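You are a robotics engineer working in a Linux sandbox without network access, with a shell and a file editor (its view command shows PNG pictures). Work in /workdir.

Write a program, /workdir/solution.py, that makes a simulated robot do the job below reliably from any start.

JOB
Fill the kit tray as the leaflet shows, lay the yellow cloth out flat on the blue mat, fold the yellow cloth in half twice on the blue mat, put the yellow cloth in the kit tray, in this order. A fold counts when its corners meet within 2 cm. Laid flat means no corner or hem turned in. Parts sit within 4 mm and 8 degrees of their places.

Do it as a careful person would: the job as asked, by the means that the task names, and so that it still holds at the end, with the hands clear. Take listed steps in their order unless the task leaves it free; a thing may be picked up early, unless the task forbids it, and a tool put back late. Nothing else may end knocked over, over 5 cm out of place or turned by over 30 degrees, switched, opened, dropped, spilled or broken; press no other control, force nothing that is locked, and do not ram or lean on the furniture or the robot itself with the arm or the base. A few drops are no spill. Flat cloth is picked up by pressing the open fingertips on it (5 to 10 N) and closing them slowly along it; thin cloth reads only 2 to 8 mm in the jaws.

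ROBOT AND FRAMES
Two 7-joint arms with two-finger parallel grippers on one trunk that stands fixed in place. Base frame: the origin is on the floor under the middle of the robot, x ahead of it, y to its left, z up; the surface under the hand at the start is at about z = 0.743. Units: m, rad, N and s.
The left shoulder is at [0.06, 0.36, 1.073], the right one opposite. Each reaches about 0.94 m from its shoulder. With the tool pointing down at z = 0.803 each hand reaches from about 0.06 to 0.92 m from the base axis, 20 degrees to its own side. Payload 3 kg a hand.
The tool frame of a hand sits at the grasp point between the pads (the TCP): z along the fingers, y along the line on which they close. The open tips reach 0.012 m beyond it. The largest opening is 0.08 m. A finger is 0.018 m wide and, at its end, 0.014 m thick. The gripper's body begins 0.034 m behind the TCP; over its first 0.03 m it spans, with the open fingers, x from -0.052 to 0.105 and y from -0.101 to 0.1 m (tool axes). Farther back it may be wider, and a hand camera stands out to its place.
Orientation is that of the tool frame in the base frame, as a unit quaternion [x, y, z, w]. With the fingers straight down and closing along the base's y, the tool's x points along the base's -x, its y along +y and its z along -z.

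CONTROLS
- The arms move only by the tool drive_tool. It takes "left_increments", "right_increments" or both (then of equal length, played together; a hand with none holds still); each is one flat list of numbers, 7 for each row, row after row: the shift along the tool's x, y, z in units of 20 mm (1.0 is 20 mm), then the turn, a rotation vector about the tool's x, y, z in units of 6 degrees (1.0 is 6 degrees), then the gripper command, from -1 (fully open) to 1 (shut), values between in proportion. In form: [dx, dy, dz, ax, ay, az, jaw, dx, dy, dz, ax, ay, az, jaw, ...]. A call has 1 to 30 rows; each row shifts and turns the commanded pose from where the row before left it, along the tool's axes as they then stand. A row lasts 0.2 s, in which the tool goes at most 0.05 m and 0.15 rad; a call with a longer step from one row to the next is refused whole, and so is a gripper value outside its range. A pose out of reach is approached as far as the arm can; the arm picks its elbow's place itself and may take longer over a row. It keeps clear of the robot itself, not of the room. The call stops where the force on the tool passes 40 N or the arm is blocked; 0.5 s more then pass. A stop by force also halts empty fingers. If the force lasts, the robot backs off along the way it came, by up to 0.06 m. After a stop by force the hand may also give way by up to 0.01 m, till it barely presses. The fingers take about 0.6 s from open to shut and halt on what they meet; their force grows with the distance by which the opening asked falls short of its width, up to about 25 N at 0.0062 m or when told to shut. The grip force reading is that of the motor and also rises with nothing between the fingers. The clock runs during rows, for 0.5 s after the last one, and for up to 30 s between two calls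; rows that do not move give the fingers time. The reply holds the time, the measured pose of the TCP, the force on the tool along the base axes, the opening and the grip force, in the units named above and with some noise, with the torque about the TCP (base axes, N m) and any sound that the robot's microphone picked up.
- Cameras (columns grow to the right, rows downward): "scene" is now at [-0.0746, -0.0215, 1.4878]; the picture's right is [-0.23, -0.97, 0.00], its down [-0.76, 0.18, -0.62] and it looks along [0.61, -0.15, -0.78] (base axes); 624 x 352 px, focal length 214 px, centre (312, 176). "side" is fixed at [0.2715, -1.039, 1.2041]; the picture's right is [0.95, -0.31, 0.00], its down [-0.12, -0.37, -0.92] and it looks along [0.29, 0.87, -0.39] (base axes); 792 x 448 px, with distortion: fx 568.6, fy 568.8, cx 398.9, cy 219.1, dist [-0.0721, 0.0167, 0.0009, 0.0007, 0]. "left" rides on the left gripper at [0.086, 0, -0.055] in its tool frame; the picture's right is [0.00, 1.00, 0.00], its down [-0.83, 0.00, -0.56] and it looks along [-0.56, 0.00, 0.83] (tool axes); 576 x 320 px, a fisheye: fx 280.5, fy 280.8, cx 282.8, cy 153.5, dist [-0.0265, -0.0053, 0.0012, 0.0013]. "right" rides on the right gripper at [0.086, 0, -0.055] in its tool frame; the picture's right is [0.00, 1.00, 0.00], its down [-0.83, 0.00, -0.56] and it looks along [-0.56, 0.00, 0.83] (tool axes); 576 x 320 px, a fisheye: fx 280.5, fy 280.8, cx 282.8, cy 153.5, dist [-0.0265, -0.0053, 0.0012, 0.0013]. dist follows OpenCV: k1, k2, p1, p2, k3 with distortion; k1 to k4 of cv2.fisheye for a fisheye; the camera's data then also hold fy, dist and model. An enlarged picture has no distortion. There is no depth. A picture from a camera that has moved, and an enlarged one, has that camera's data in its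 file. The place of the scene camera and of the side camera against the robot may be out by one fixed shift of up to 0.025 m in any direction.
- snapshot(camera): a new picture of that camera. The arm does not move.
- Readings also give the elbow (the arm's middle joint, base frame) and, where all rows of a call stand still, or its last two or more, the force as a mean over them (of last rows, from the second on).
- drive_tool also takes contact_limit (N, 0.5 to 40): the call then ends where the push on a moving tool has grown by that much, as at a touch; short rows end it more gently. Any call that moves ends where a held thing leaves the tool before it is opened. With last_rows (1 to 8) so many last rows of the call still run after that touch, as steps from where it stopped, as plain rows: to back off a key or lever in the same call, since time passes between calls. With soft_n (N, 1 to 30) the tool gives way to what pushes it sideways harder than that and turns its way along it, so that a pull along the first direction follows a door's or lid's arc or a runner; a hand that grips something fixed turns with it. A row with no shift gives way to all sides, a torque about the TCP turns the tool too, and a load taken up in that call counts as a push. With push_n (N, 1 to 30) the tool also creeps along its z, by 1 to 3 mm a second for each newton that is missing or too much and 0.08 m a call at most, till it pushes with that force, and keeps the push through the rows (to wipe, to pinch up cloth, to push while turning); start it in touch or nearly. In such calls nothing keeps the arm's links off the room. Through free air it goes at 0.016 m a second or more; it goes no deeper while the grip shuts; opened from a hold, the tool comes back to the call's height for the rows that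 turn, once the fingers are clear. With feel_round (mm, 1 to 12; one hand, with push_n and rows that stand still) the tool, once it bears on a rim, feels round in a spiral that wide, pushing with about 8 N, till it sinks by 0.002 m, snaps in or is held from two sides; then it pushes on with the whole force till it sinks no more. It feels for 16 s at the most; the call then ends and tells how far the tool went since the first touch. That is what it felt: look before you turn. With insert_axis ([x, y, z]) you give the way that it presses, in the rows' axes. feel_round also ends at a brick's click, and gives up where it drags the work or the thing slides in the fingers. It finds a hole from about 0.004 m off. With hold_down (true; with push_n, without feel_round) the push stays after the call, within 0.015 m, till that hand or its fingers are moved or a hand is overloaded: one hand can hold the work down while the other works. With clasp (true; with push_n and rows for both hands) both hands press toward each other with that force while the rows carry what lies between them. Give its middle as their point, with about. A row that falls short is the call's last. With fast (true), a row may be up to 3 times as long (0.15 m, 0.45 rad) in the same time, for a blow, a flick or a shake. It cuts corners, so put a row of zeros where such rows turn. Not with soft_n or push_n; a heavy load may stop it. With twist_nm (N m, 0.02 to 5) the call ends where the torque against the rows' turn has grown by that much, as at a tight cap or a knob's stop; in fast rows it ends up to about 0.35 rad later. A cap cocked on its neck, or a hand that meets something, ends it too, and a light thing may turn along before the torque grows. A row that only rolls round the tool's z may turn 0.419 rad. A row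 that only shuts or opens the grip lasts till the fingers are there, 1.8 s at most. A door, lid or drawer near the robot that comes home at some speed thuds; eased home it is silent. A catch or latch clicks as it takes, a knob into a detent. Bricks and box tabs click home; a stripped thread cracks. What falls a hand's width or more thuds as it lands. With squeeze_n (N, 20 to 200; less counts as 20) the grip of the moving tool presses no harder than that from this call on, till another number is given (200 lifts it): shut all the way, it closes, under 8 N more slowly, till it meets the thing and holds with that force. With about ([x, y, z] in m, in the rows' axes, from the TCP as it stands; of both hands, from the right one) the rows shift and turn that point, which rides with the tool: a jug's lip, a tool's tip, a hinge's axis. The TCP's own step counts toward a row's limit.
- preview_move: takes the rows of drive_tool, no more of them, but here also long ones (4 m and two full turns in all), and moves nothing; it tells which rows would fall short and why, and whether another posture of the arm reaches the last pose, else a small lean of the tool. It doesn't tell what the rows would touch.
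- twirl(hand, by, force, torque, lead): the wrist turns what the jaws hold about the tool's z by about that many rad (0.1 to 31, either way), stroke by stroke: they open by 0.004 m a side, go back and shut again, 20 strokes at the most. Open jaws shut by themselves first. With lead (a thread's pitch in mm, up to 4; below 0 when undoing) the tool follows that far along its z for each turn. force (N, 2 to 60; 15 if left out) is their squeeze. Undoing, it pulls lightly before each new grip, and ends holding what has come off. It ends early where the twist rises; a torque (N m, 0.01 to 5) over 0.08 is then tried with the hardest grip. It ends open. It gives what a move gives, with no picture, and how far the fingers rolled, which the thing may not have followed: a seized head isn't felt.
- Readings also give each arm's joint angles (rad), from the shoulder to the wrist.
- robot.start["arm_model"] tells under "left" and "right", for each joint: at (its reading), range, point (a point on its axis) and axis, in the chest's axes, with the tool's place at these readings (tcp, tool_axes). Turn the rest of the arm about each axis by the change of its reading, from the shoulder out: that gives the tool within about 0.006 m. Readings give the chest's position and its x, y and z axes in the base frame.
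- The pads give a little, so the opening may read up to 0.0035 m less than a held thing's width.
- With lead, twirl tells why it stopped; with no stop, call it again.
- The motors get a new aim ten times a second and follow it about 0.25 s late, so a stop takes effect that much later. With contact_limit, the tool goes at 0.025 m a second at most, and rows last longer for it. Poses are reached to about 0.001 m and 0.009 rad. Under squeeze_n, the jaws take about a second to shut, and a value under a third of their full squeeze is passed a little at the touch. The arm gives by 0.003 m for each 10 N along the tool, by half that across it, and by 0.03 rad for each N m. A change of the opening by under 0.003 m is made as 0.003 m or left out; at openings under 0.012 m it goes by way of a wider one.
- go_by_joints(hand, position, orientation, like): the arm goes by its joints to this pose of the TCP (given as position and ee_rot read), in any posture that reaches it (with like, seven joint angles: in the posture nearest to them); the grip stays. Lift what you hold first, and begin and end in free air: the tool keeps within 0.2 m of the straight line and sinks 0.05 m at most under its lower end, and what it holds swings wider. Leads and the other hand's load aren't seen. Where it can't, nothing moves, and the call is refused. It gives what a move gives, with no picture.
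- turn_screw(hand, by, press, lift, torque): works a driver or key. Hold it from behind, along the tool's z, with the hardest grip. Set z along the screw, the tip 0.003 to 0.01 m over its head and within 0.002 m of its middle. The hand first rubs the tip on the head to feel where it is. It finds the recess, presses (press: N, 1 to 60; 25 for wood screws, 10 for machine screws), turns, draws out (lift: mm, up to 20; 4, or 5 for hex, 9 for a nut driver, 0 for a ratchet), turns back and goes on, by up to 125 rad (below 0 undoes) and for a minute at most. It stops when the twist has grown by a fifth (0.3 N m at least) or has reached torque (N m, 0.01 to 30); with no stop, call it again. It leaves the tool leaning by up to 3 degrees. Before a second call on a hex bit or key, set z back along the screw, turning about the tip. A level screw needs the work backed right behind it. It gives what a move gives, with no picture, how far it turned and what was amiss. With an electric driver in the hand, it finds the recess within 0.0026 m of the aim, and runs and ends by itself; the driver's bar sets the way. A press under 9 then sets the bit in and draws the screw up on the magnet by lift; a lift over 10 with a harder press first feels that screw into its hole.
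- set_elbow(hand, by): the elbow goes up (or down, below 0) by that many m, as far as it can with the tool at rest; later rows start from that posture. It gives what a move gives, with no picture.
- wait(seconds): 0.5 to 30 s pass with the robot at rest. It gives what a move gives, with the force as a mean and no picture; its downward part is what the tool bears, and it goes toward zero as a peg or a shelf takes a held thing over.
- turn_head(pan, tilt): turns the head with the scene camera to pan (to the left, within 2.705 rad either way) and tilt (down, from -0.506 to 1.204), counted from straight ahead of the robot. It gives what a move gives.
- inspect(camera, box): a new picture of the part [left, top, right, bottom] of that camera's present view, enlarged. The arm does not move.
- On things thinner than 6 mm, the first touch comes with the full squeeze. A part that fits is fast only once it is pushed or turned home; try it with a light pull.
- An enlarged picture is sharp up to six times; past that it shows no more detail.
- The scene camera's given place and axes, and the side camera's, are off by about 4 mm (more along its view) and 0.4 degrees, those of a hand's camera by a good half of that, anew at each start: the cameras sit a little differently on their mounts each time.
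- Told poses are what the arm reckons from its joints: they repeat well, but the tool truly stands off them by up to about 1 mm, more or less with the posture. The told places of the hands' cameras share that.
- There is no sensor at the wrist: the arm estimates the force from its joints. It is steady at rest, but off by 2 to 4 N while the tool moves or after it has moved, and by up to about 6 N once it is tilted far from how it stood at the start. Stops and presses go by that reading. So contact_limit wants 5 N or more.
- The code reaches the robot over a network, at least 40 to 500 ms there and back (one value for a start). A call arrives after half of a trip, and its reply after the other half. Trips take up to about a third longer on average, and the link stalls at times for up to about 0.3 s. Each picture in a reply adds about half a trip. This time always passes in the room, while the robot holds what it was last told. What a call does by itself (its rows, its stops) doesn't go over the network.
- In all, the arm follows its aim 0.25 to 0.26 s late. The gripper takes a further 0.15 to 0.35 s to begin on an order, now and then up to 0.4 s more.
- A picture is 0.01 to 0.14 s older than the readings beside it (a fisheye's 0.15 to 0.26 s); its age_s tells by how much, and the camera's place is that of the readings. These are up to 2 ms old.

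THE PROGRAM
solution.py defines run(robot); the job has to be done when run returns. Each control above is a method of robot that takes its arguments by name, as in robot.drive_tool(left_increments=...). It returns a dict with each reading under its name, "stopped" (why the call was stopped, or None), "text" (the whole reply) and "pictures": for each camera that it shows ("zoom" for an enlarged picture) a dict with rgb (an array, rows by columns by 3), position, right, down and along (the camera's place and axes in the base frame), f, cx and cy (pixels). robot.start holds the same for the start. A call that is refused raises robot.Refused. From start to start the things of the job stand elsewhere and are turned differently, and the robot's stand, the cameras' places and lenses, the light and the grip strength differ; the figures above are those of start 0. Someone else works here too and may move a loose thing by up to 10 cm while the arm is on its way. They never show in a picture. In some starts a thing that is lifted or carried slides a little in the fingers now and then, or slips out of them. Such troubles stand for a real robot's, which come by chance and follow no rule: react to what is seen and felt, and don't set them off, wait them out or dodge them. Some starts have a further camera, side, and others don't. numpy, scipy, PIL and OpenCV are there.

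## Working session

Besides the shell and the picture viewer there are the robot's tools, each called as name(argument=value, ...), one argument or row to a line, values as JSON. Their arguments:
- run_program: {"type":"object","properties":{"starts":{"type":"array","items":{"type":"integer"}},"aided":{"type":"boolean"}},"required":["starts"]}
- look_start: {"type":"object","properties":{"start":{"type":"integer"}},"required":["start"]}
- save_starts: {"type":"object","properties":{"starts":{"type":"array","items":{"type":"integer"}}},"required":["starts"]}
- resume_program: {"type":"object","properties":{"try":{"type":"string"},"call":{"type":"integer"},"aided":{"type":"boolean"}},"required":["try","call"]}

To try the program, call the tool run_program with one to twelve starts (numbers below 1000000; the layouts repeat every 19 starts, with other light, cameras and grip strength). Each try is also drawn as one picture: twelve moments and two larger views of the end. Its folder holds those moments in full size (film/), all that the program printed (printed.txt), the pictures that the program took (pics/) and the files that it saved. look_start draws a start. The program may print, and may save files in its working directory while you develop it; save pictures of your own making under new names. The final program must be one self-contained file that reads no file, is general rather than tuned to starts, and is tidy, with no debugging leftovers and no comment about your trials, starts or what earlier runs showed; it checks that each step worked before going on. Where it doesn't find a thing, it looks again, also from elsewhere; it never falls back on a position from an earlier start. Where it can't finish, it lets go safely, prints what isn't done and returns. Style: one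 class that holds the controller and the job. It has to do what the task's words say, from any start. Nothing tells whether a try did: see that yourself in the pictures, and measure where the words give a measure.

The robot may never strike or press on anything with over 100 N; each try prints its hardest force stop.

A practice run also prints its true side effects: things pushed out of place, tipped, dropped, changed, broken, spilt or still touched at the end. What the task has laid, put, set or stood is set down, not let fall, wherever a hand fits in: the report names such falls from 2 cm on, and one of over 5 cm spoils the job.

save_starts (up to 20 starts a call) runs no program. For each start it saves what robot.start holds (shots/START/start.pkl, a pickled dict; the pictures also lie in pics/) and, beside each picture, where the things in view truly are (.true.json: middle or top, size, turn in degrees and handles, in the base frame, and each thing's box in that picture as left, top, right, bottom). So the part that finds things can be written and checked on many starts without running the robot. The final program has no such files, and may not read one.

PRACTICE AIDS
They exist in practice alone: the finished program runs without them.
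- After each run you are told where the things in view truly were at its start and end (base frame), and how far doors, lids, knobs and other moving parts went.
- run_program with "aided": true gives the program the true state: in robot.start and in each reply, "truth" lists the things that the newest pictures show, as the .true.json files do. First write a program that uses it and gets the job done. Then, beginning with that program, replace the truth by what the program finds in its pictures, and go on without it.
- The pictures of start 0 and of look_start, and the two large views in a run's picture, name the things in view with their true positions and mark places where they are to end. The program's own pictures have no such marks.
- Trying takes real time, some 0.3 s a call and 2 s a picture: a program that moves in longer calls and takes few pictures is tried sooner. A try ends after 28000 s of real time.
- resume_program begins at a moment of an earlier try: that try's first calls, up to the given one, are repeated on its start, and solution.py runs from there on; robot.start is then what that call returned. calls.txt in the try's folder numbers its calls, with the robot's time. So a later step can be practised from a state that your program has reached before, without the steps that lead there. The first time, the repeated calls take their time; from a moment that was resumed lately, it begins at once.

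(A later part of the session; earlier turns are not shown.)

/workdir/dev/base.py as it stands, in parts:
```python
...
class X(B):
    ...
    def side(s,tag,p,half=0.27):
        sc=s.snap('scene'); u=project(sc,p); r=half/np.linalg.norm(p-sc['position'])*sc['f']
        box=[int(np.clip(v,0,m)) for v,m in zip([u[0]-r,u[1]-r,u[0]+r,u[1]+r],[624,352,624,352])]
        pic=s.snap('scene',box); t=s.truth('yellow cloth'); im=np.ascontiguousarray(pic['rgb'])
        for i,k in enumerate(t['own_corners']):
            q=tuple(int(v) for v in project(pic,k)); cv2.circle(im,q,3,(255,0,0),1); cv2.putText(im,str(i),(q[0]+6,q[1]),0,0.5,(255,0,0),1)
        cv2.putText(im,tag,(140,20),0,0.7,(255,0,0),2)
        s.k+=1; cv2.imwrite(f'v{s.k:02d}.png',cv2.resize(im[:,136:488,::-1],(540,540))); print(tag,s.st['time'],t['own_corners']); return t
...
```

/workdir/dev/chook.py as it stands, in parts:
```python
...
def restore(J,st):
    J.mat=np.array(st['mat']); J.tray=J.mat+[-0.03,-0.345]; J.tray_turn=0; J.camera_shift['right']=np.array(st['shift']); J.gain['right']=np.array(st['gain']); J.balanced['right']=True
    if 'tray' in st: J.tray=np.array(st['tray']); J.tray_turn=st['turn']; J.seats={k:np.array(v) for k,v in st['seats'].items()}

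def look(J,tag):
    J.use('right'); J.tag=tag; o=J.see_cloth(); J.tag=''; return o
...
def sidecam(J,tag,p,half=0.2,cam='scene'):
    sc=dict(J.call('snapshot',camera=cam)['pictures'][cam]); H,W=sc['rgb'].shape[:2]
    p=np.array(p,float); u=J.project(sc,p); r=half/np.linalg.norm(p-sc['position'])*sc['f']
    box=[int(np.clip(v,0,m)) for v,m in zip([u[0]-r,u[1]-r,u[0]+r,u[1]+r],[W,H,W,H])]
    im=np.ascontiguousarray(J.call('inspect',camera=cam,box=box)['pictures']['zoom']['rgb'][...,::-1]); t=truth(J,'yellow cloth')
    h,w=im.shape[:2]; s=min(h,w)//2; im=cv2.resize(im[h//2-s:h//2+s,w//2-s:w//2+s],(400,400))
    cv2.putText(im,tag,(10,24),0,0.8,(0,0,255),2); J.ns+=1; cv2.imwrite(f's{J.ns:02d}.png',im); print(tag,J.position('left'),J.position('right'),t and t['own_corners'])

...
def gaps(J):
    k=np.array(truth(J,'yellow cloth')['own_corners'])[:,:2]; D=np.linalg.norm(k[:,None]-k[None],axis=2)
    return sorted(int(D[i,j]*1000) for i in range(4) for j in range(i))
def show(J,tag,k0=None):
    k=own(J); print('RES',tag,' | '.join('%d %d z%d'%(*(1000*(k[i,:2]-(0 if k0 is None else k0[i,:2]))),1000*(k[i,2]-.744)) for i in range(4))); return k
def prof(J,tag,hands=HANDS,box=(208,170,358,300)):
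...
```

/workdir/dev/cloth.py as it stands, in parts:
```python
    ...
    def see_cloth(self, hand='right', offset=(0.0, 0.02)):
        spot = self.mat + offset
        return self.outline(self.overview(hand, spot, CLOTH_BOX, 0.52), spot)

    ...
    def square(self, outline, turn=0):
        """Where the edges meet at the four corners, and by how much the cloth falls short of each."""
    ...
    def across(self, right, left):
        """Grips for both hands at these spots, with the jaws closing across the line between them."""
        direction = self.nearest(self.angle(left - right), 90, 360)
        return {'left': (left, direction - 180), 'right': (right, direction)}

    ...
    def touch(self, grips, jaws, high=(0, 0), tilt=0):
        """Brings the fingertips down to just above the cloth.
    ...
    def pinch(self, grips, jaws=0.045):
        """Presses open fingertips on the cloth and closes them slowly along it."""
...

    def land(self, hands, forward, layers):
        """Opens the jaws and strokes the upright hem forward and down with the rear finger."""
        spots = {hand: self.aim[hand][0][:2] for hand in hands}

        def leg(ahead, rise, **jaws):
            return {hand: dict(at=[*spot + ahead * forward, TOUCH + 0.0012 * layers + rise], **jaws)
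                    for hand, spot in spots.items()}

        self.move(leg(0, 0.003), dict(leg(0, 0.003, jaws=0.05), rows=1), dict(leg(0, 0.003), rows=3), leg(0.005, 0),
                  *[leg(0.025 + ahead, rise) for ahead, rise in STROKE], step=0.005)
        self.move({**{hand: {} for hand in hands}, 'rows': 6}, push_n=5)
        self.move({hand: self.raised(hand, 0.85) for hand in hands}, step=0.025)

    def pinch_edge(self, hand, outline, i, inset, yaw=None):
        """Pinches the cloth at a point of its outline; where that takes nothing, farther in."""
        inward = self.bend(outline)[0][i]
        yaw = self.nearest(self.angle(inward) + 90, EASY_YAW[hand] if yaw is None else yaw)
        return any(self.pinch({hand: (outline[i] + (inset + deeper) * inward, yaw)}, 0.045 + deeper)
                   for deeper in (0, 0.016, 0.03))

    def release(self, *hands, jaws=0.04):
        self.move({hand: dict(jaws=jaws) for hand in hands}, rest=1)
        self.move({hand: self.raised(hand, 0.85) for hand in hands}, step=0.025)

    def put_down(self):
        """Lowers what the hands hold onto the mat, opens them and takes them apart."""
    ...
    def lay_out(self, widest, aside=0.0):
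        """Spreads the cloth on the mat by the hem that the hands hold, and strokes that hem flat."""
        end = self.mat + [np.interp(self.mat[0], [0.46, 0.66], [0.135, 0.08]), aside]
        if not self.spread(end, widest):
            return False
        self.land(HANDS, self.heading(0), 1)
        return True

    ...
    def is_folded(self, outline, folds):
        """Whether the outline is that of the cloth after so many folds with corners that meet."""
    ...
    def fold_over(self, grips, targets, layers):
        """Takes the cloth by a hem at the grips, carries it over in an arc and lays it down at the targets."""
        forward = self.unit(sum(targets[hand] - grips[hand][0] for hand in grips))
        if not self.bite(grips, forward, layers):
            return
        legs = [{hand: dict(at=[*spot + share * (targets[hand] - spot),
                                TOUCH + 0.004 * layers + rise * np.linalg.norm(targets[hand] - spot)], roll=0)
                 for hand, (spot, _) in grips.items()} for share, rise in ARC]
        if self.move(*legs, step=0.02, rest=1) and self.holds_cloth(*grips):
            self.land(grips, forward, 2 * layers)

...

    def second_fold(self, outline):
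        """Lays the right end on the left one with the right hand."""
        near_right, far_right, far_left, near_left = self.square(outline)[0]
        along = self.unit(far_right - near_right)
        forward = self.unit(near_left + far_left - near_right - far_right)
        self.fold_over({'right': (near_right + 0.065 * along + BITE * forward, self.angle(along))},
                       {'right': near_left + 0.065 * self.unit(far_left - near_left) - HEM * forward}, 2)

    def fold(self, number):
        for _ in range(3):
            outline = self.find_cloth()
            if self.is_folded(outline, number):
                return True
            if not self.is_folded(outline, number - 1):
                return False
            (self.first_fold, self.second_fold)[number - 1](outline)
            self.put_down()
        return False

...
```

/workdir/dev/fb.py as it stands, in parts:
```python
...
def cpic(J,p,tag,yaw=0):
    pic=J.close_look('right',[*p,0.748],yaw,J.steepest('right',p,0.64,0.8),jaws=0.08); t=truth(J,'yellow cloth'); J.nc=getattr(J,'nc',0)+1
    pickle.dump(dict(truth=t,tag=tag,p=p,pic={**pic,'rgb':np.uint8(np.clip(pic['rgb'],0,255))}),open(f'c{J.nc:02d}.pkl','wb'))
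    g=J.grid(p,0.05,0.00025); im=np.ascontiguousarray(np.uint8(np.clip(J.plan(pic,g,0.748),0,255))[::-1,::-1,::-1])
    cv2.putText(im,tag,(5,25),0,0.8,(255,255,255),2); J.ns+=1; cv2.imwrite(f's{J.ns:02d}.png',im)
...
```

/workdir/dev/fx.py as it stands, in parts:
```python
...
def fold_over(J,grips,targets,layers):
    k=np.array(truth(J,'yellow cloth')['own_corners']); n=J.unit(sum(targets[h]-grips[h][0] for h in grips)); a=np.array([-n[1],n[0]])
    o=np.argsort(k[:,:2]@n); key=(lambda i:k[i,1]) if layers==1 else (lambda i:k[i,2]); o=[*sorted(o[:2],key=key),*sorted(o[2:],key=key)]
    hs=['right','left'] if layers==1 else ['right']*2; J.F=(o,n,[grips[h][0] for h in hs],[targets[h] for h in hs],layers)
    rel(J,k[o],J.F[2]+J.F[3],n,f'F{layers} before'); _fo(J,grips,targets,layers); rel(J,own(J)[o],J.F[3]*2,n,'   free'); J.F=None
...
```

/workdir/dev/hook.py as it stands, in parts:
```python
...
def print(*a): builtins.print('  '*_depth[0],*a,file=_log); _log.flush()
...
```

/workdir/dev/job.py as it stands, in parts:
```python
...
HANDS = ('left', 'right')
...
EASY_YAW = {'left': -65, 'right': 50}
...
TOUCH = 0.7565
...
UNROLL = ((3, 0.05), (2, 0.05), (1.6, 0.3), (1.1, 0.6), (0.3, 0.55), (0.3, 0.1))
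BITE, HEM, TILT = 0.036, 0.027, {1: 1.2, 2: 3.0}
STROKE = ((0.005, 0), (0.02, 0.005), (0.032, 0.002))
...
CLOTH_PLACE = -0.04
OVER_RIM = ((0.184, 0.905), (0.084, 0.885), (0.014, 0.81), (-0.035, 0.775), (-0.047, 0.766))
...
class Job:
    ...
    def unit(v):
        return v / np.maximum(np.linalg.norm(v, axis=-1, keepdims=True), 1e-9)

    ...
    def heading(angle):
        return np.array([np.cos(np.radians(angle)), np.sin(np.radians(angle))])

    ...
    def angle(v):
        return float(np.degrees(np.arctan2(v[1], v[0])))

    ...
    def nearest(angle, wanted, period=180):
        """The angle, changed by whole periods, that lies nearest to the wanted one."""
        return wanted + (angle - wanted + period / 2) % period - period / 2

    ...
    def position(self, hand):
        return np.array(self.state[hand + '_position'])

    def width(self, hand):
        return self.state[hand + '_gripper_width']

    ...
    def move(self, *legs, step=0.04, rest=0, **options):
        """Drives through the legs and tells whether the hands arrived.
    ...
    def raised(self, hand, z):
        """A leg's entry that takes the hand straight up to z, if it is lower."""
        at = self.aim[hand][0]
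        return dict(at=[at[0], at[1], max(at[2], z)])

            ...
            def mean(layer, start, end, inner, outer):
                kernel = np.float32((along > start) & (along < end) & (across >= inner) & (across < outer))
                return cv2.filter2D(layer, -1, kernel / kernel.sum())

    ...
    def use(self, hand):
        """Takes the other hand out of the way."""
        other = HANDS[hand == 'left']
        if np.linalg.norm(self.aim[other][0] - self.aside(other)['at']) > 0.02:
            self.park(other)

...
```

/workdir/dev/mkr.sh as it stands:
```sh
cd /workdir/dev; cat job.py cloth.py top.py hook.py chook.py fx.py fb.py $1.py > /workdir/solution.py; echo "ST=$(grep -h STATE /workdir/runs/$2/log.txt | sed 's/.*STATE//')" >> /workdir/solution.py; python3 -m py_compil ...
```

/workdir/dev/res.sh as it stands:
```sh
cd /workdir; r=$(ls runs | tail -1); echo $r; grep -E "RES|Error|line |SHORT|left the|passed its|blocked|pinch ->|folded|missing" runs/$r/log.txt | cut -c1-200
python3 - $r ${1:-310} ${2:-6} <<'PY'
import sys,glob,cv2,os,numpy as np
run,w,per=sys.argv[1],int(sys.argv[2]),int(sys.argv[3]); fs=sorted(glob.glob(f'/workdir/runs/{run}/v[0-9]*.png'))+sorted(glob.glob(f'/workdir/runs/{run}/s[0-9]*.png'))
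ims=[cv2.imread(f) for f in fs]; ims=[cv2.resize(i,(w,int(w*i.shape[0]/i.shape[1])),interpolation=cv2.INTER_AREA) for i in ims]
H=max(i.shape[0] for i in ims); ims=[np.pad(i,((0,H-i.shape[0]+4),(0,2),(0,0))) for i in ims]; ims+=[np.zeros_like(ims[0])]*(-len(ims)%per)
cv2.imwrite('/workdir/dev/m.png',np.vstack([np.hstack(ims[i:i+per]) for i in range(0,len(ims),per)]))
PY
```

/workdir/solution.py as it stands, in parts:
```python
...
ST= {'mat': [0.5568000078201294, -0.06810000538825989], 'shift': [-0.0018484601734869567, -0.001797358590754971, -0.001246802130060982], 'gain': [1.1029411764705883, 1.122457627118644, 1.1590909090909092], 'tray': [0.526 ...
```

View /workdir/dev/m.png

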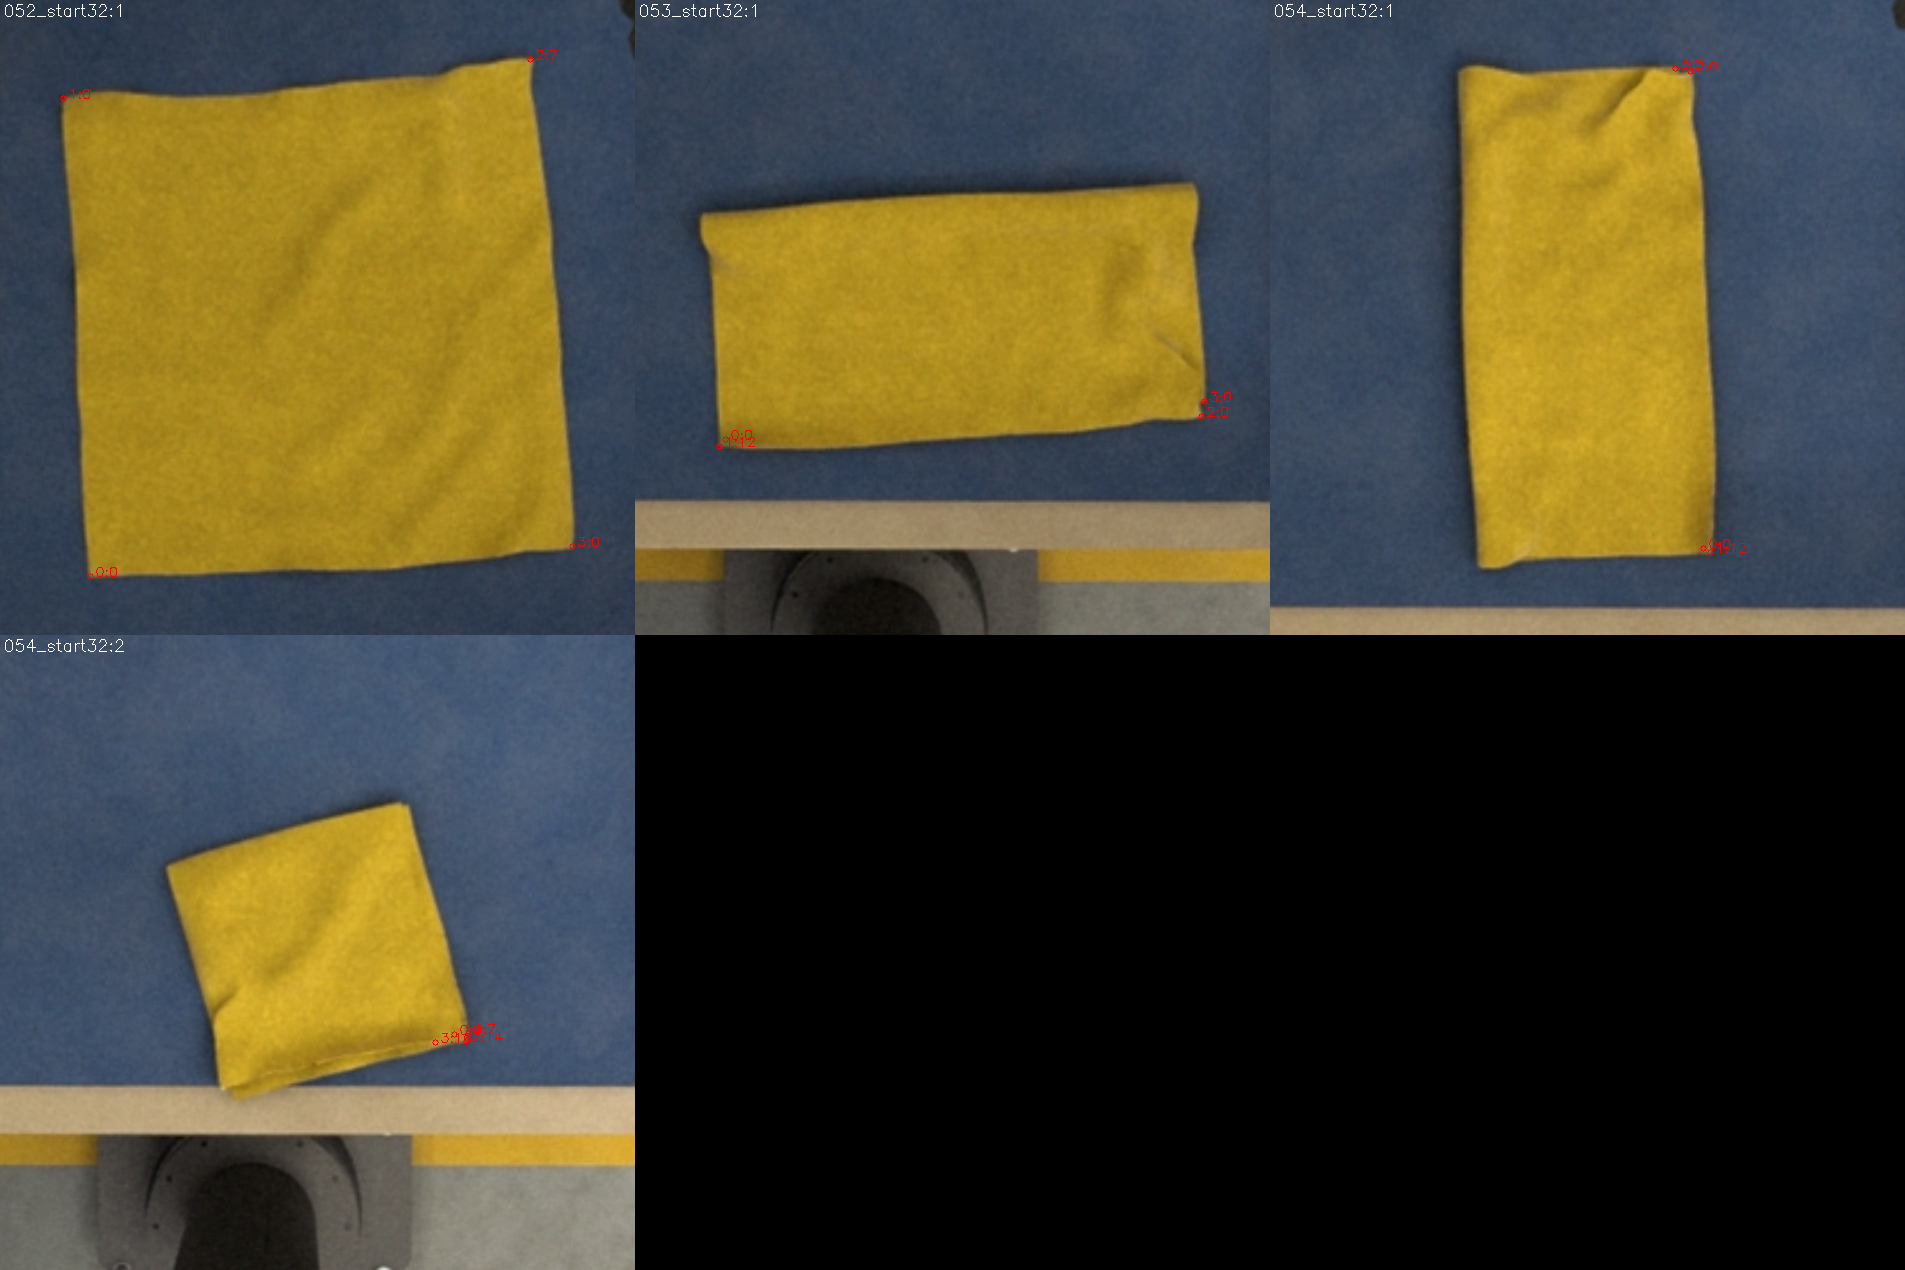

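```bash
cd /workdir/dev; cp cloth.py cloth_old3.py; python3 - <<'E'
s=open('cloth.py').read()
a=s.index("    def land(self, hands, forward, layers):"); b=s.index("    def pinch_edge(")
s=s[:a]+'''    def land(self, forward, thickness):
        """Opens the jaws and strokes the upright hem forward and down with the rear finger of each hand."""
        spots = {hand: self.aim[hand][0][:2] for hand in thickness}

        def leg(ahead, rise, **jaws):
            return {hand: dict(at=[*spot + ahead * forward, TOUCH + thickness[hand] + rise], **jaws)
                    for hand, spot in spots.items()}

        self.move(leg(0, 0.003), dict(leg(0, 0.003, jaws=0.05), rows=1), dict(leg(0, 0.003), rows=3), leg(0.005, 0),
                  *[leg(0.025 + ahead, rise) for ahead, rise in STROKE], step=0.005)
        self.move({**{hand: {} for hand in spots}, 'rows': 6}, push_n=5)
        self.move({hand: self.raised(hand, 0.85) for hand in spots}, step=0.025)

    def slide(self, middle, yaw, turn, to):
        """Presses on the middle of the cloth with the open right hand, and turns and shifts it as a whole."""
        self.use('right')
        yaw = self.nearest(yaw, EASY_YAW['right'] - turn / 2)
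        if self.touch({'right': (middle, yaw)}, 0.08):
            rows = int(np.clip(max(abs(turn) / 4.5, np.linalg.norm(to - middle) / 0.008), 4, 25))
            self.move({'right': {}, 'rows': 5},
                      {'right': dict(at=[*to, self.aim['right'][0][2]], yaw=yaw + turn), 'rows': rows}, push_n=7)
        self.move({'right': self.raised('right', 0.84)}, step=0.03)

'''+s[b:]
s=s.replace("self.land(HANDS, self.heading(0), 1)","self.land(self.heading(0), dict.fromkeys(HANDS, 0.0012))")
s=s.replace("self.land(grips, forward, 2 * layers)","self.land(forward, THICKNESS[layers])")
a=s.index("    def second_fold("); b=s.index("    def fold(self, number)")
s=s[:a]+'''    def second_fold(self, outline):
        """Lays the far end of the strip on the near one, with the right hand at its open side."""
        near_right, far_right, far_left, near_left = self.square(outline)[0]
        back = self.unit(near_right + near_left - far_right - far_left)
        along, ahead = self.unit(far_left - far_right), self.unit(near_left - near_right)
        grip, target = far_right + 0.021 * along + BITE * back, near_right + 0.018 * ahead - HEM * back
        self.fold_over(self.across(grip, grip + 0.112 * along), {'right': target, 'left': target + 0.112 * ahead}, 2)

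'''+s[b:]
open('cloth.py','w').write(s)
s=open('job.py').read()
s=s.replace("TILT = 0.036, 0.027, {1: 1.2, 2: 3.0}","TILT = 0.036, 0.027, {1: 1.2, 2: 1.5}\nTHICKNESS = {1: {'left': 0.0024, 'right': 0.0024}, 2: {'left': 0.011, 'right': 0.005}}")
open('job.py','w').write(s)
s=open('fx.py').read()
s=s.replace("hs=['right','left'] if layers==1","hs=['right','left'] if layers==1")
open('fx.py','w').write(s)
E
cat >> fb.py <<'E'
def stowA(J,o,frac,inset=0.018,jaws=0.065):
    along, left = J.heading(J.tray_turn), J.heading(J.tray_turn + 90); place = J.tray + CLOTH_PLACE * along
    ends = J.square(o)[0][[0, 1]]; outward = J.angle(ends[1] - ends[0]) - 90
    spot = ends[0]+frac*(ends[1]-ends[0]) - inset * J.heading(outward); off=(frac-0.5)*0.15
    legs = [{'right': dict(at=[*place + y * left+off*along, z], yaw=J.tray_turn)} for y, z in OVER_RIM]
    J.use('right'); J.pinch({'right': (spot, outward + 90)}, jaws); show(J,'pinched'); prof(J,'pinch',('right',),(143,120,423,310))
    J.move({'right': J.raised('right', OVER_RIM[0][1])}, legs[0], step=0.02, rest=2); show(J,'hang'); sidecam(J,'hang',J.position('right')-[0,0,0.06],0.14)
    J.move(*legs[1:], step=0.02); show(J,'down'); sidecam(J,'down',J.position('right')+[0,0.05,0],0.14)
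    J.release('right', jaws=0.03); show(J,'free'); J.tag='tray'; o=J.see_cloth('right',place-J.mat); print('RES',gaps(J),J.ncall); return o
E
cat > d3.py <<'E'
def dev(J):
    restore(J,ST); o=look(J,'0'); J.second_fold(o); J.put_down(); o=look(J,'f2'); print('RES',J.is_folded(o,2),gaps(J),J.ncall)
    cpic(J,J.square(o)[0][0],'end'); print('RES call',J.ncall); o=look(J,'f2'); o=stowA(J,o,0.5); cpic(J,J.square(o)[0][0],'tray')
E
sh mkr.sh d3 048_start32
```

```text
(no output)
```

resume_program(
  try="053_start32",
  call=222,
  aided=true,
)

```text
start 32: the program ran to its end; ended at 550 s after 41 calls; force stops 0; side effects: none; picture: runs/055_start32/film.png
truly, at the start (base frame, m): green service fuse middle [0.515, 0.286, 0.765], turned -145.0 degrees; red service fuse middle [0.492, 0.34, 0.765], turned 35.0 degrees; blue service fuse middle [0.385, 0.276, 0.765], turned 121.0 degrees; yellow service fuse middle [0.453, 0.168, 0.765], turned 53.0 degrees; purple tape roll middle [0.441, 0.429, 0.749], turned -129.0 degrees; yellow cloth middle [0.649, 0.293, 0.757], its own corners [[0.666, 0.39, 0.741], [0.646, 0.3, 0.741], [0.603, 0.157, 0.741], [0.578, 0.321, 0.742]], 26% lying open; blue mat top [0.56, -0.07, 0.743], turned -90.0 degrees; kit tray top [0.49, -0.415, 0.744], turned -90.0 degrees; service kit leaflet middle [0.933, -0.275, 0.873], turned -84.0 degrees; kit tray middle [0.53, -0.415, 0.76], turned -90.0 degrees
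truly, at the end (base frame, m): green service fuse middle [0.639, -0.328, 0.769], turned -118.0 degrees; red service fuse middle [0.639, -0.361, 0.769], turned 64.0 degrees; blue service fuse middle [0.64, -0.396, 0.769], turned 129.0 degrees; yellow service fuse middle [0.639, -0.429, 0.769], turned 70.0 degrees; purple tape roll middle [0.639, -0.486, 0.771], turned -102.0 degrees; yellow cloth middle [0.483, -0.402, 0.754], its own corners [[0.457, -0.319, 0.746], [0.429, -0.485, 0.746], [0.423, -0.49, 0.752], [0.423, -0.481, 0.755]], 23% lying open; blue mat top [0.56, -0.07, 0.743], turned -90.0 degrees; kit tray top [0.49, -0.415, 0.744], turned -90.0 degrees; kit tray middle [0.53, -0.415, 0.76], turned -90.0 degrees
```

```bash
sh /workdir/dev/res.sh 380 5
```

```text
055_start32
 RES F2 before -35 14 z0 | -33 23 z0 | 25 11 z0 | 25 13 z12
 pinch -> True [0.0024, 0.0067]
 RES    bitten -4 5 z0 | -10 20 z24 | 20 9 z0 | 19 10 z12
 RES    down 1 0 z5 | 1 18 z31 | 34 16 z0 | 34 19 z11
 RES    free 31 2 z12 | 40 24 z13 | 35 15 z0 | 36 22 z5
 folded 2 0.1485 0.1502 0.961 [1. 3. 3. 3.] [145. 147. 144. 148.]
 RES True [4, 7, 9, 13, 20, 23] 15
 RES call 17
 pinch -> True [0.0048]
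 RES pinched 391 -163 z0 | 391 -150 z44 | 386 -157 z53 | 379 -142 z45
 RES hang 497 -296 z2 | 437 -253 z164 | 424 -250 z174 | 421 -226 z169
 RES down 457 -319 z2 | 431 -477 z22 | 425 -484 z29 | 425 -476 z27
 RES free 457 -319 z2 | 429 -485 z2 | 423 -490 z8 | 423 -481 z11
 RES [7, 7, 9, 165, 168, 174] 39
```

View /workdir/dev/m.png

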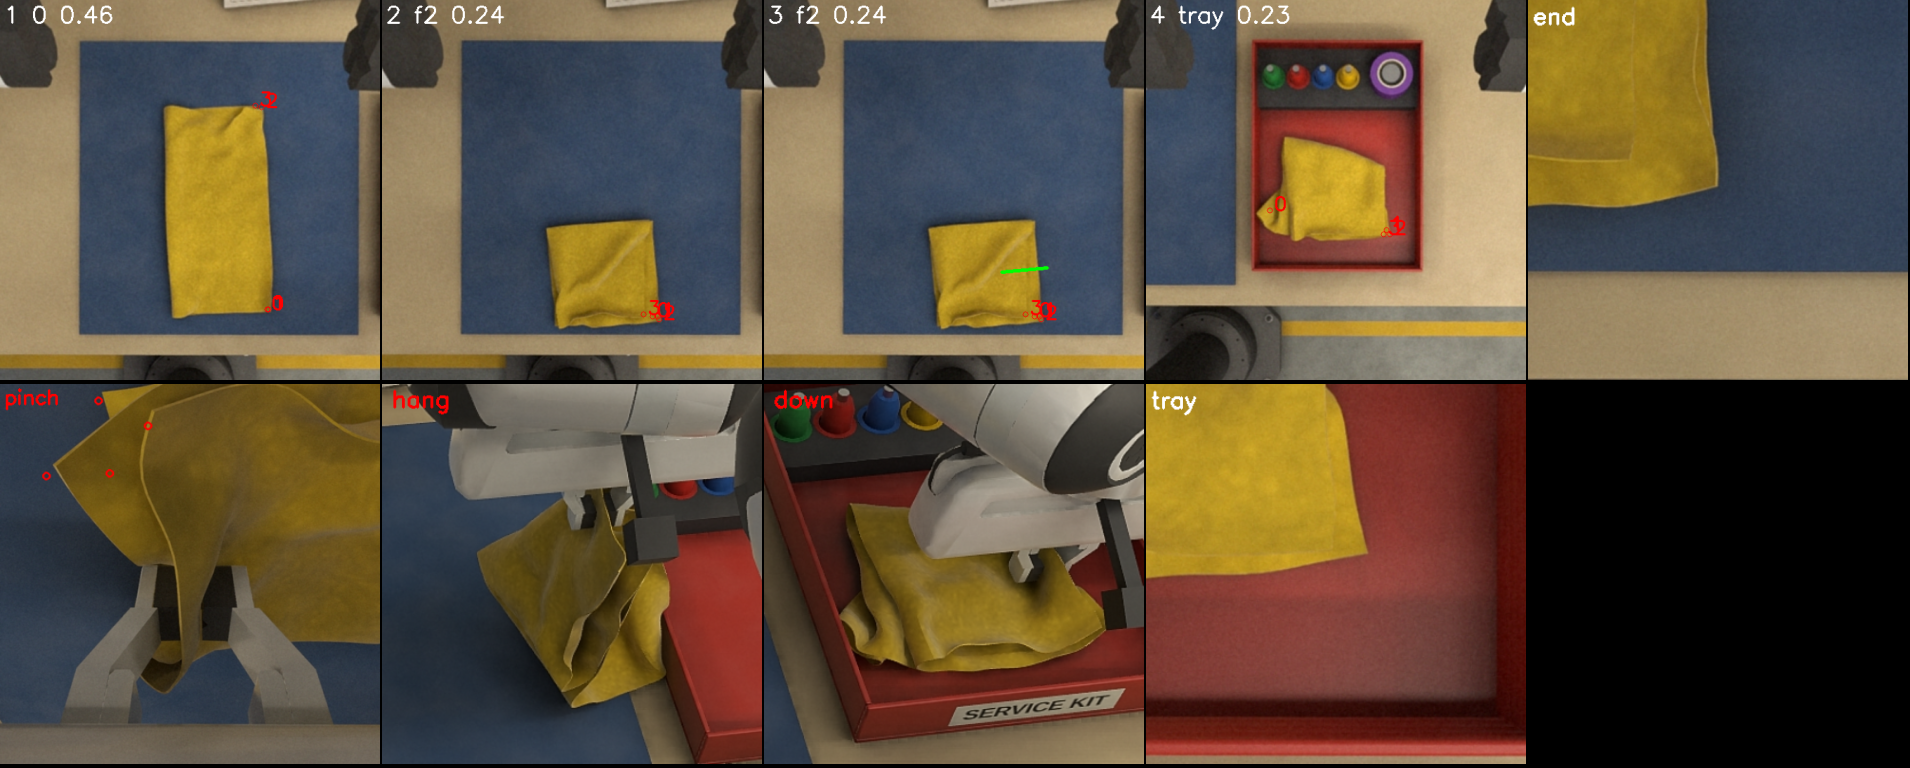

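```bash
cd /workdir/dev; cat >> fb.py <<'E'
def spreadp(J,o,ins=0.02,by=0.016,force=5,li=0.017):
    nr,fr,fl,nl=J.square(o)[0]; al=J.unit(nl-nr); inw=J.heading(J.angle(al)-90)
    l=nl-li*al+ins*inw; r=l-0.112*al
    J.touch(J.across(r,l),0.0); z=J.aim['left'][0][2]
    J.move({'left':{},'right':{},'rows':6},{'right':dict(at=[*r-by*al,z]),'rows':8},push_n=force); show(J,'pressed')
    J.move({h:J.raised(h,0.83) for h in HANDS},step=0.02); show(J,'free'); print('RES',gaps(J),J.ncall); J.put_down()
def stowS(J,o,side=(1,2),inset=0.018,jaws=0.065,pics=True):
    along, left = J.heading(J.tray_turn), J.heading(J.tray_turn + 90); place = J.tray + CLOTH_PLACE * along
    ends = J.square(o)[0][list(side)]; outward = J.angle(ends[1] - ends[0]) - 90
    spot = ends.mean(0) - inset * J.heading(outward)
    yaw=J.nearest(outward+90,90,360)
    legs = [{'right': dict(at=[*place + y * left, z], yaw=J.tray_turn)} for y, z in OVER_RIM]
    J.use('right'); J.pinch({'right': (spot, yaw)}, jaws); show(J,'pinched')
    J.move({'right': J.raised('right', OVER_RIM[0][1])}, legs[0], step=0.02, rest=2); show(J,'hang'); sidecam(J,'hang',J.position('right')-[0,0,0.06],0.14)
    J.move(*legs[1:], step=0.02); show(J,'down'); sidecam(J,'down',J.position('right')+[0,0.05,0],0.14)
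    J.release('right', jaws=0.03); show(J,'free'); J.tag='tray'; o=J.see_cloth('right',place-J.mat); print('RES',gaps(J),J.ncall); return o
E
cat > d3.py <<'E'
def dev(J):
    restore(J,ST); o=look(J,'0'); show(J,'start'); spreadp(J,o); o=look(J,'sp'); cpic(J,J.square(o)[0][0],'sp'); o=look(J,'sp')
    o=stowS(J,o); cpic(J,J.square(o)[0][3],'tray')
E
sh mkr.sh d3 048_start32
```

```text
(no output)
```

resume_program(
  try="055_start32",
  call=239,
  aided=true,
)

```text
start 32: the program ran to its end; ended at 581 s after 40 calls; force stops 0; side effects: none; picture: runs/056_start32/film.png
truly, at the start (base frame, m): green service fuse middle [0.515, 0.286, 0.765], turned -145.0 degrees; red service fuse middle [0.492, 0.34, 0.765], turned 35.0 degrees; blue service fuse middle [0.385, 0.276, 0.765], turned 121.0 degrees; yellow service fuse middle [0.453, 0.168, 0.765], turned 53.0 degrees; purple tape roll middle [0.441, 0.429, 0.749], turned -129.0 degrees; yellow cloth middle [0.649, 0.293, 0.757], its own corners [[0.666, 0.39, 0.741], [0.646, 0.3, 0.741], [0.603, 0.157, 0.741], [0.578, 0.321, 0.742]], 26% lying open; blue mat top [0.56, -0.07, 0.743], turned -90.0 degrees; kit tray top [0.49, -0.415, 0.744], turned -90.0 degrees; service kit leaflet middle [0.933, -0.275, 0.873], turned -84.0 degrees; kit tray middle [0.53, -0.415, 0.76], turned -90.0 degrees
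truly, at the end (base frame, m): green service fuse middle [0.639, -0.328, 0.769], turned -118.0 degrees; red service fuse middle [0.639, -0.361, 0.769], turned 64.0 degrees; blue service fuse middle [0.64, -0.396, 0.769], turned 129.0 degrees; yellow service fuse middle [0.639, -0.429, 0.769], turned 70.0 degrees; purple tape roll middle [0.639, -0.486, 0.771], turned -102.0 degrees; yellow cloth middle [0.482, -0.412, 0.749], its own corners [[0.414, -0.335, 0.745], [0.418, -0.334, 0.755], [0.39, -0.365, 0.752], [0.425, -0.361, 0.758]], 28% lying open; blue mat top [0.56, -0.07, 0.743], turned -90.0 degrees; kit tray top [0.49, -0.415, 0.744], turned -90.0 degrees; kit tray middle [0.53, -0.415, 0.76], turned -90.0 degrees
```

```bash
sh /workdir/dev/res.sh 380 5
```

```text
056_start32
 RES start 376 -144 z0 | 376 -151 z5 | 372 -153 z13 | 379 -131 z12
 RES pressed 377 -148 z-1 | 376 -157 z0 | 373 -161 z1 | 376 -140 z1
 RES free 377 -149 z0 | 376 -156 z4 | 373 -160 z10 | 378 -140 z11
 RES [5, 7, 9, 11, 16, 20] 9
 pinch -> True [0.0026]
 RES pinched 390 -145 z0 | 390 -151 z5 | 394 -159 z10 | 403 -137 z10
 RES hang 441 -252 z10 | 427 -233 z14 | 422 -253 z36 | 436 -209 z45
 RES down 414 -335 z1 | 418 -334 z11 | 390 -366 z8 | 426 -362 z14
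 RES free 414 -335 z1 | 418 -334 z11 | 390 -365 z8 | 425 -361 z14
 RES [4, 27, 28, 35, 38, 41] 38
```

View /workdir/dev/m.png

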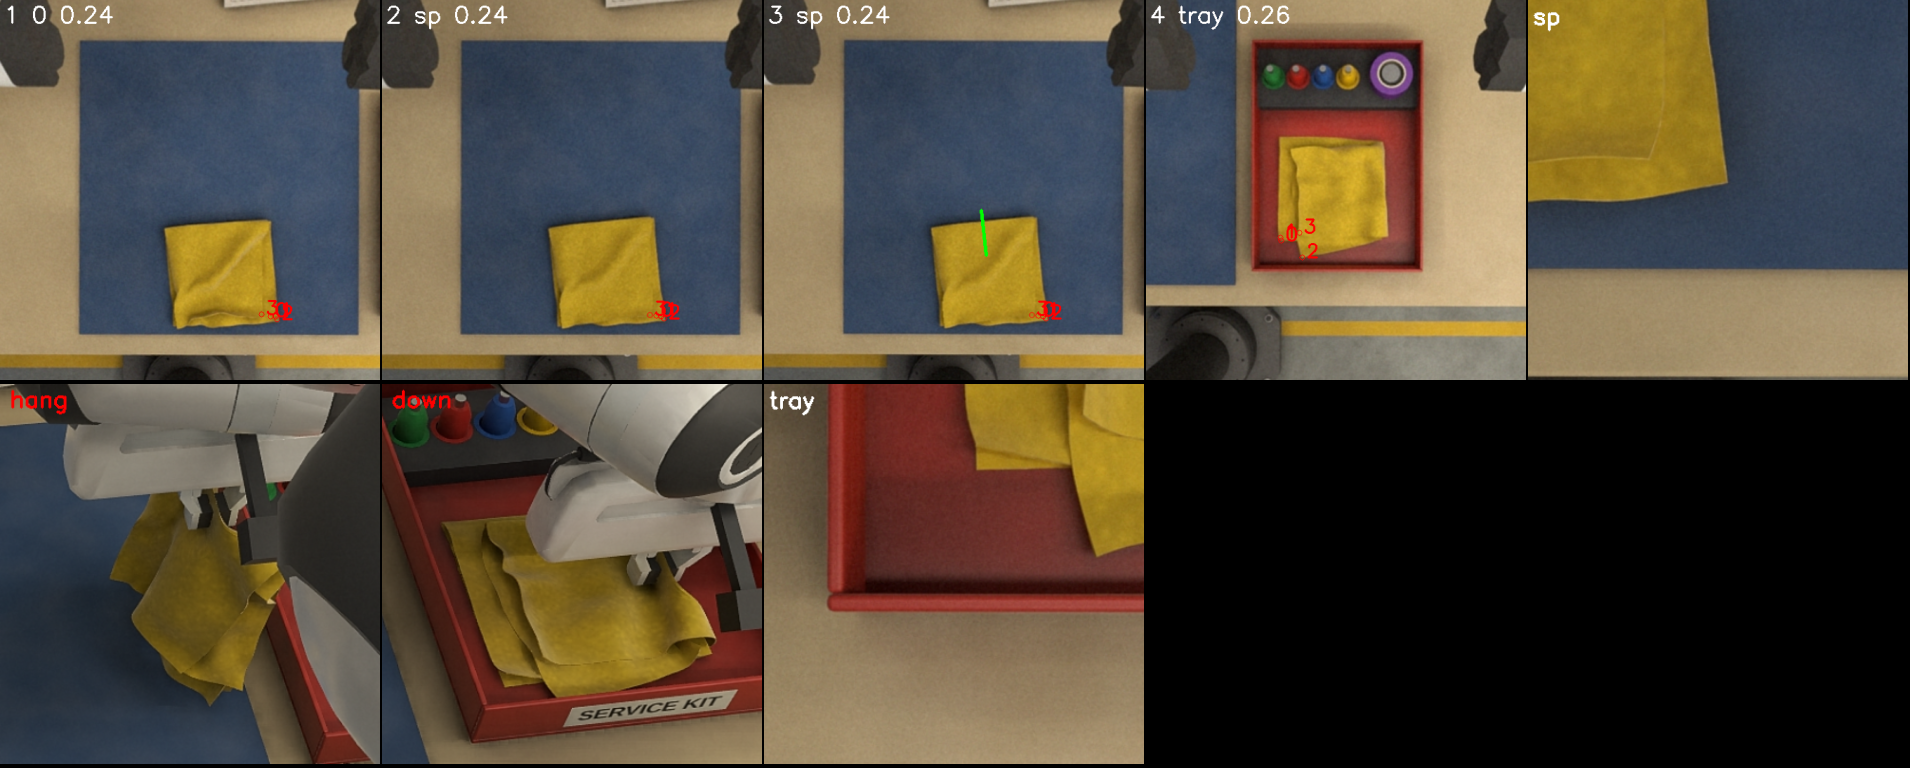

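```bash
cd /workdir/dev; cat >> fb.py <<'E'
def stowB(J,o,frac=0.35,B=0.04,tilt=2.5,force=10):
    along, left = J.heading(J.tray_turn), J.heading(J.tray_turn + 90); place = J.tray + CLOTH_PLACE * along
    ends = J.square(o)[0][[0, 1]]; inward = J.heading(J.angle(ends[1] - ends[0]) + 90)
    spot = ends[0]+frac*(ends[1]-ends[0]) + B * inward; off=(frac-0.5)*0.15; yaw=J.angle(inward)-90
    J.use('right'); jaws=B+0.014; J.touch({'right':(spot-inward*jaws/2,yaw)},jaws,inward,tilt)
    J.move({'right':{},'rows':6},push_n=force); prof(J,'touch',('right',))
    J.move({'right':dict(at=[*spot,J.aim['right'][0][2]],jaws=0.0),'rows':6},rest=10,push_n=force); print('RES w',J.width('right')); show(J,'bitten'); prof(J,'bite',('right',),(143,120,423,310))
    legs = [{'right': dict(at=[*place + (y+0.02) * left+off*along, z-0.003], yaw=J.tray_turn,roll=0)} for y, z in OVER_RIM]
    J.move({'right': J.raised('right', OVER_RIM[0][1])}, legs[0], step=0.02, rest=2); show(J,'hang'); sidecam(J,'hang',J.position('right')-[0,0,0.06],0.14)
    J.move(*legs[1:], step=0.02); show(J,'down'); sidecam(J,'down',J.position('right')+[0,0.05,0],0.14)
    at=J.aim['right'][0]; J.move({'right':dict(at=at-[*0.02*left,0],jaws=0.05),'rows':4},rest=2); J.move({'right':J.raised('right',0.85)},step=0.02)
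    show(J,'free'); J.tag='tray'; o=J.see_cloth('right',place-J.mat); print('RES',gaps(J),J.ncall); return o
E
cat > d3.py <<'E'
def dev(J):
    restore(J,ST); o=look(J,'0'); show(J,'start'); o=stowB(J,o); cpic(J,J.square(o)[0][0],'tray')
E
sh mkr.sh d3 048_start32
```

```text
(no output)
```

resume_program(
  try="055_start32",
  call=239,
  aided=true,
)

```text
start 32: the program ran to its end; ended at 546 s after 26 calls; force stops 0; side effects: none; picture: runs/057_start32/film.png
truly, at the start (base frame, m): green service fuse middle [0.515, 0.286, 0.765], turned -145.0 degrees; red service fuse middle [0.492, 0.34, 0.765], turned 35.0 degrees; blue service fuse middle [0.385, 0.276, 0.765], turned 121.0 degrees; yellow service fuse middle [0.453, 0.168, 0.765], turned 53.0 degrees; purple tape roll middle [0.441, 0.429, 0.749], turned -129.0 degrees; yellow cloth middle [0.649, 0.293, 0.757], its own corners [[0.666, 0.39, 0.741], [0.646, 0.3, 0.741], [0.603, 0.157, 0.741], [0.578, 0.321, 0.742]], 26% lying open; blue mat top [0.56, -0.07, 0.743], turned -90.0 degrees; kit tray top [0.49, -0.415, 0.744], turned -90.0 degrees; service kit leaflet middle [0.933, -0.275, 0.873], turned -84.0 degrees; kit tray middle [0.53, -0.415, 0.76], turned -90.0 degrees
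truly, at the end (base frame, m): green service fuse middle [0.639, -0.328, 0.769], turned -118.0 degrees; red service fuse middle [0.639, -0.361, 0.769], turned 64.0 degrees; blue service fuse middle [0.64, -0.396, 0.769], turned 129.0 degrees; yellow service fuse middle [0.639, -0.429, 0.769], turned 70.0 degrees; purple tape roll middle [0.639, -0.486, 0.771], turned -102.0 degrees; yellow cloth middle [0.465, -0.378, 0.753], its own corners [[0.378, -0.357, 0.785], [0.424, -0.472, 0.753], [0.419, -0.473, 0.764], [0.423, -0.457, 0.754]], 23% lying open; blue mat top [0.56, -0.07, 0.743], turned -90.0 degrees; kit tray top [0.49, -0.415, 0.744], turned -90.0 degrees; kit tray middle [0.53, -0.415, 0.76], turned -90.0 degrees
```

```bash
sh /workdir/dev/res.sh 380 5
```

```text
057_start32
 RES start 376 -144 z0 | 376 -151 z5 | 372 -153 z13 | 379 -131 z12
 RES w 0.0026
 RES bitten 380 -138 z0 | 387 -117 z30 | 374 -111 z34 | 379 -112 z21
 RES hang 390 -300 z0 | 431 -210 z171 | 419 -202 z175 | 430 -192 z161
 RES down 378 -356 z41 | 431 -444 z35 | 419 -436 z39 | 423 -440 z26
 RES free 378 -357 z41 | 424 -472 z9 | 419 -473 z20 | 423 -457 z10
 RES [5, 15, 16, 109, 123, 123] 24
```

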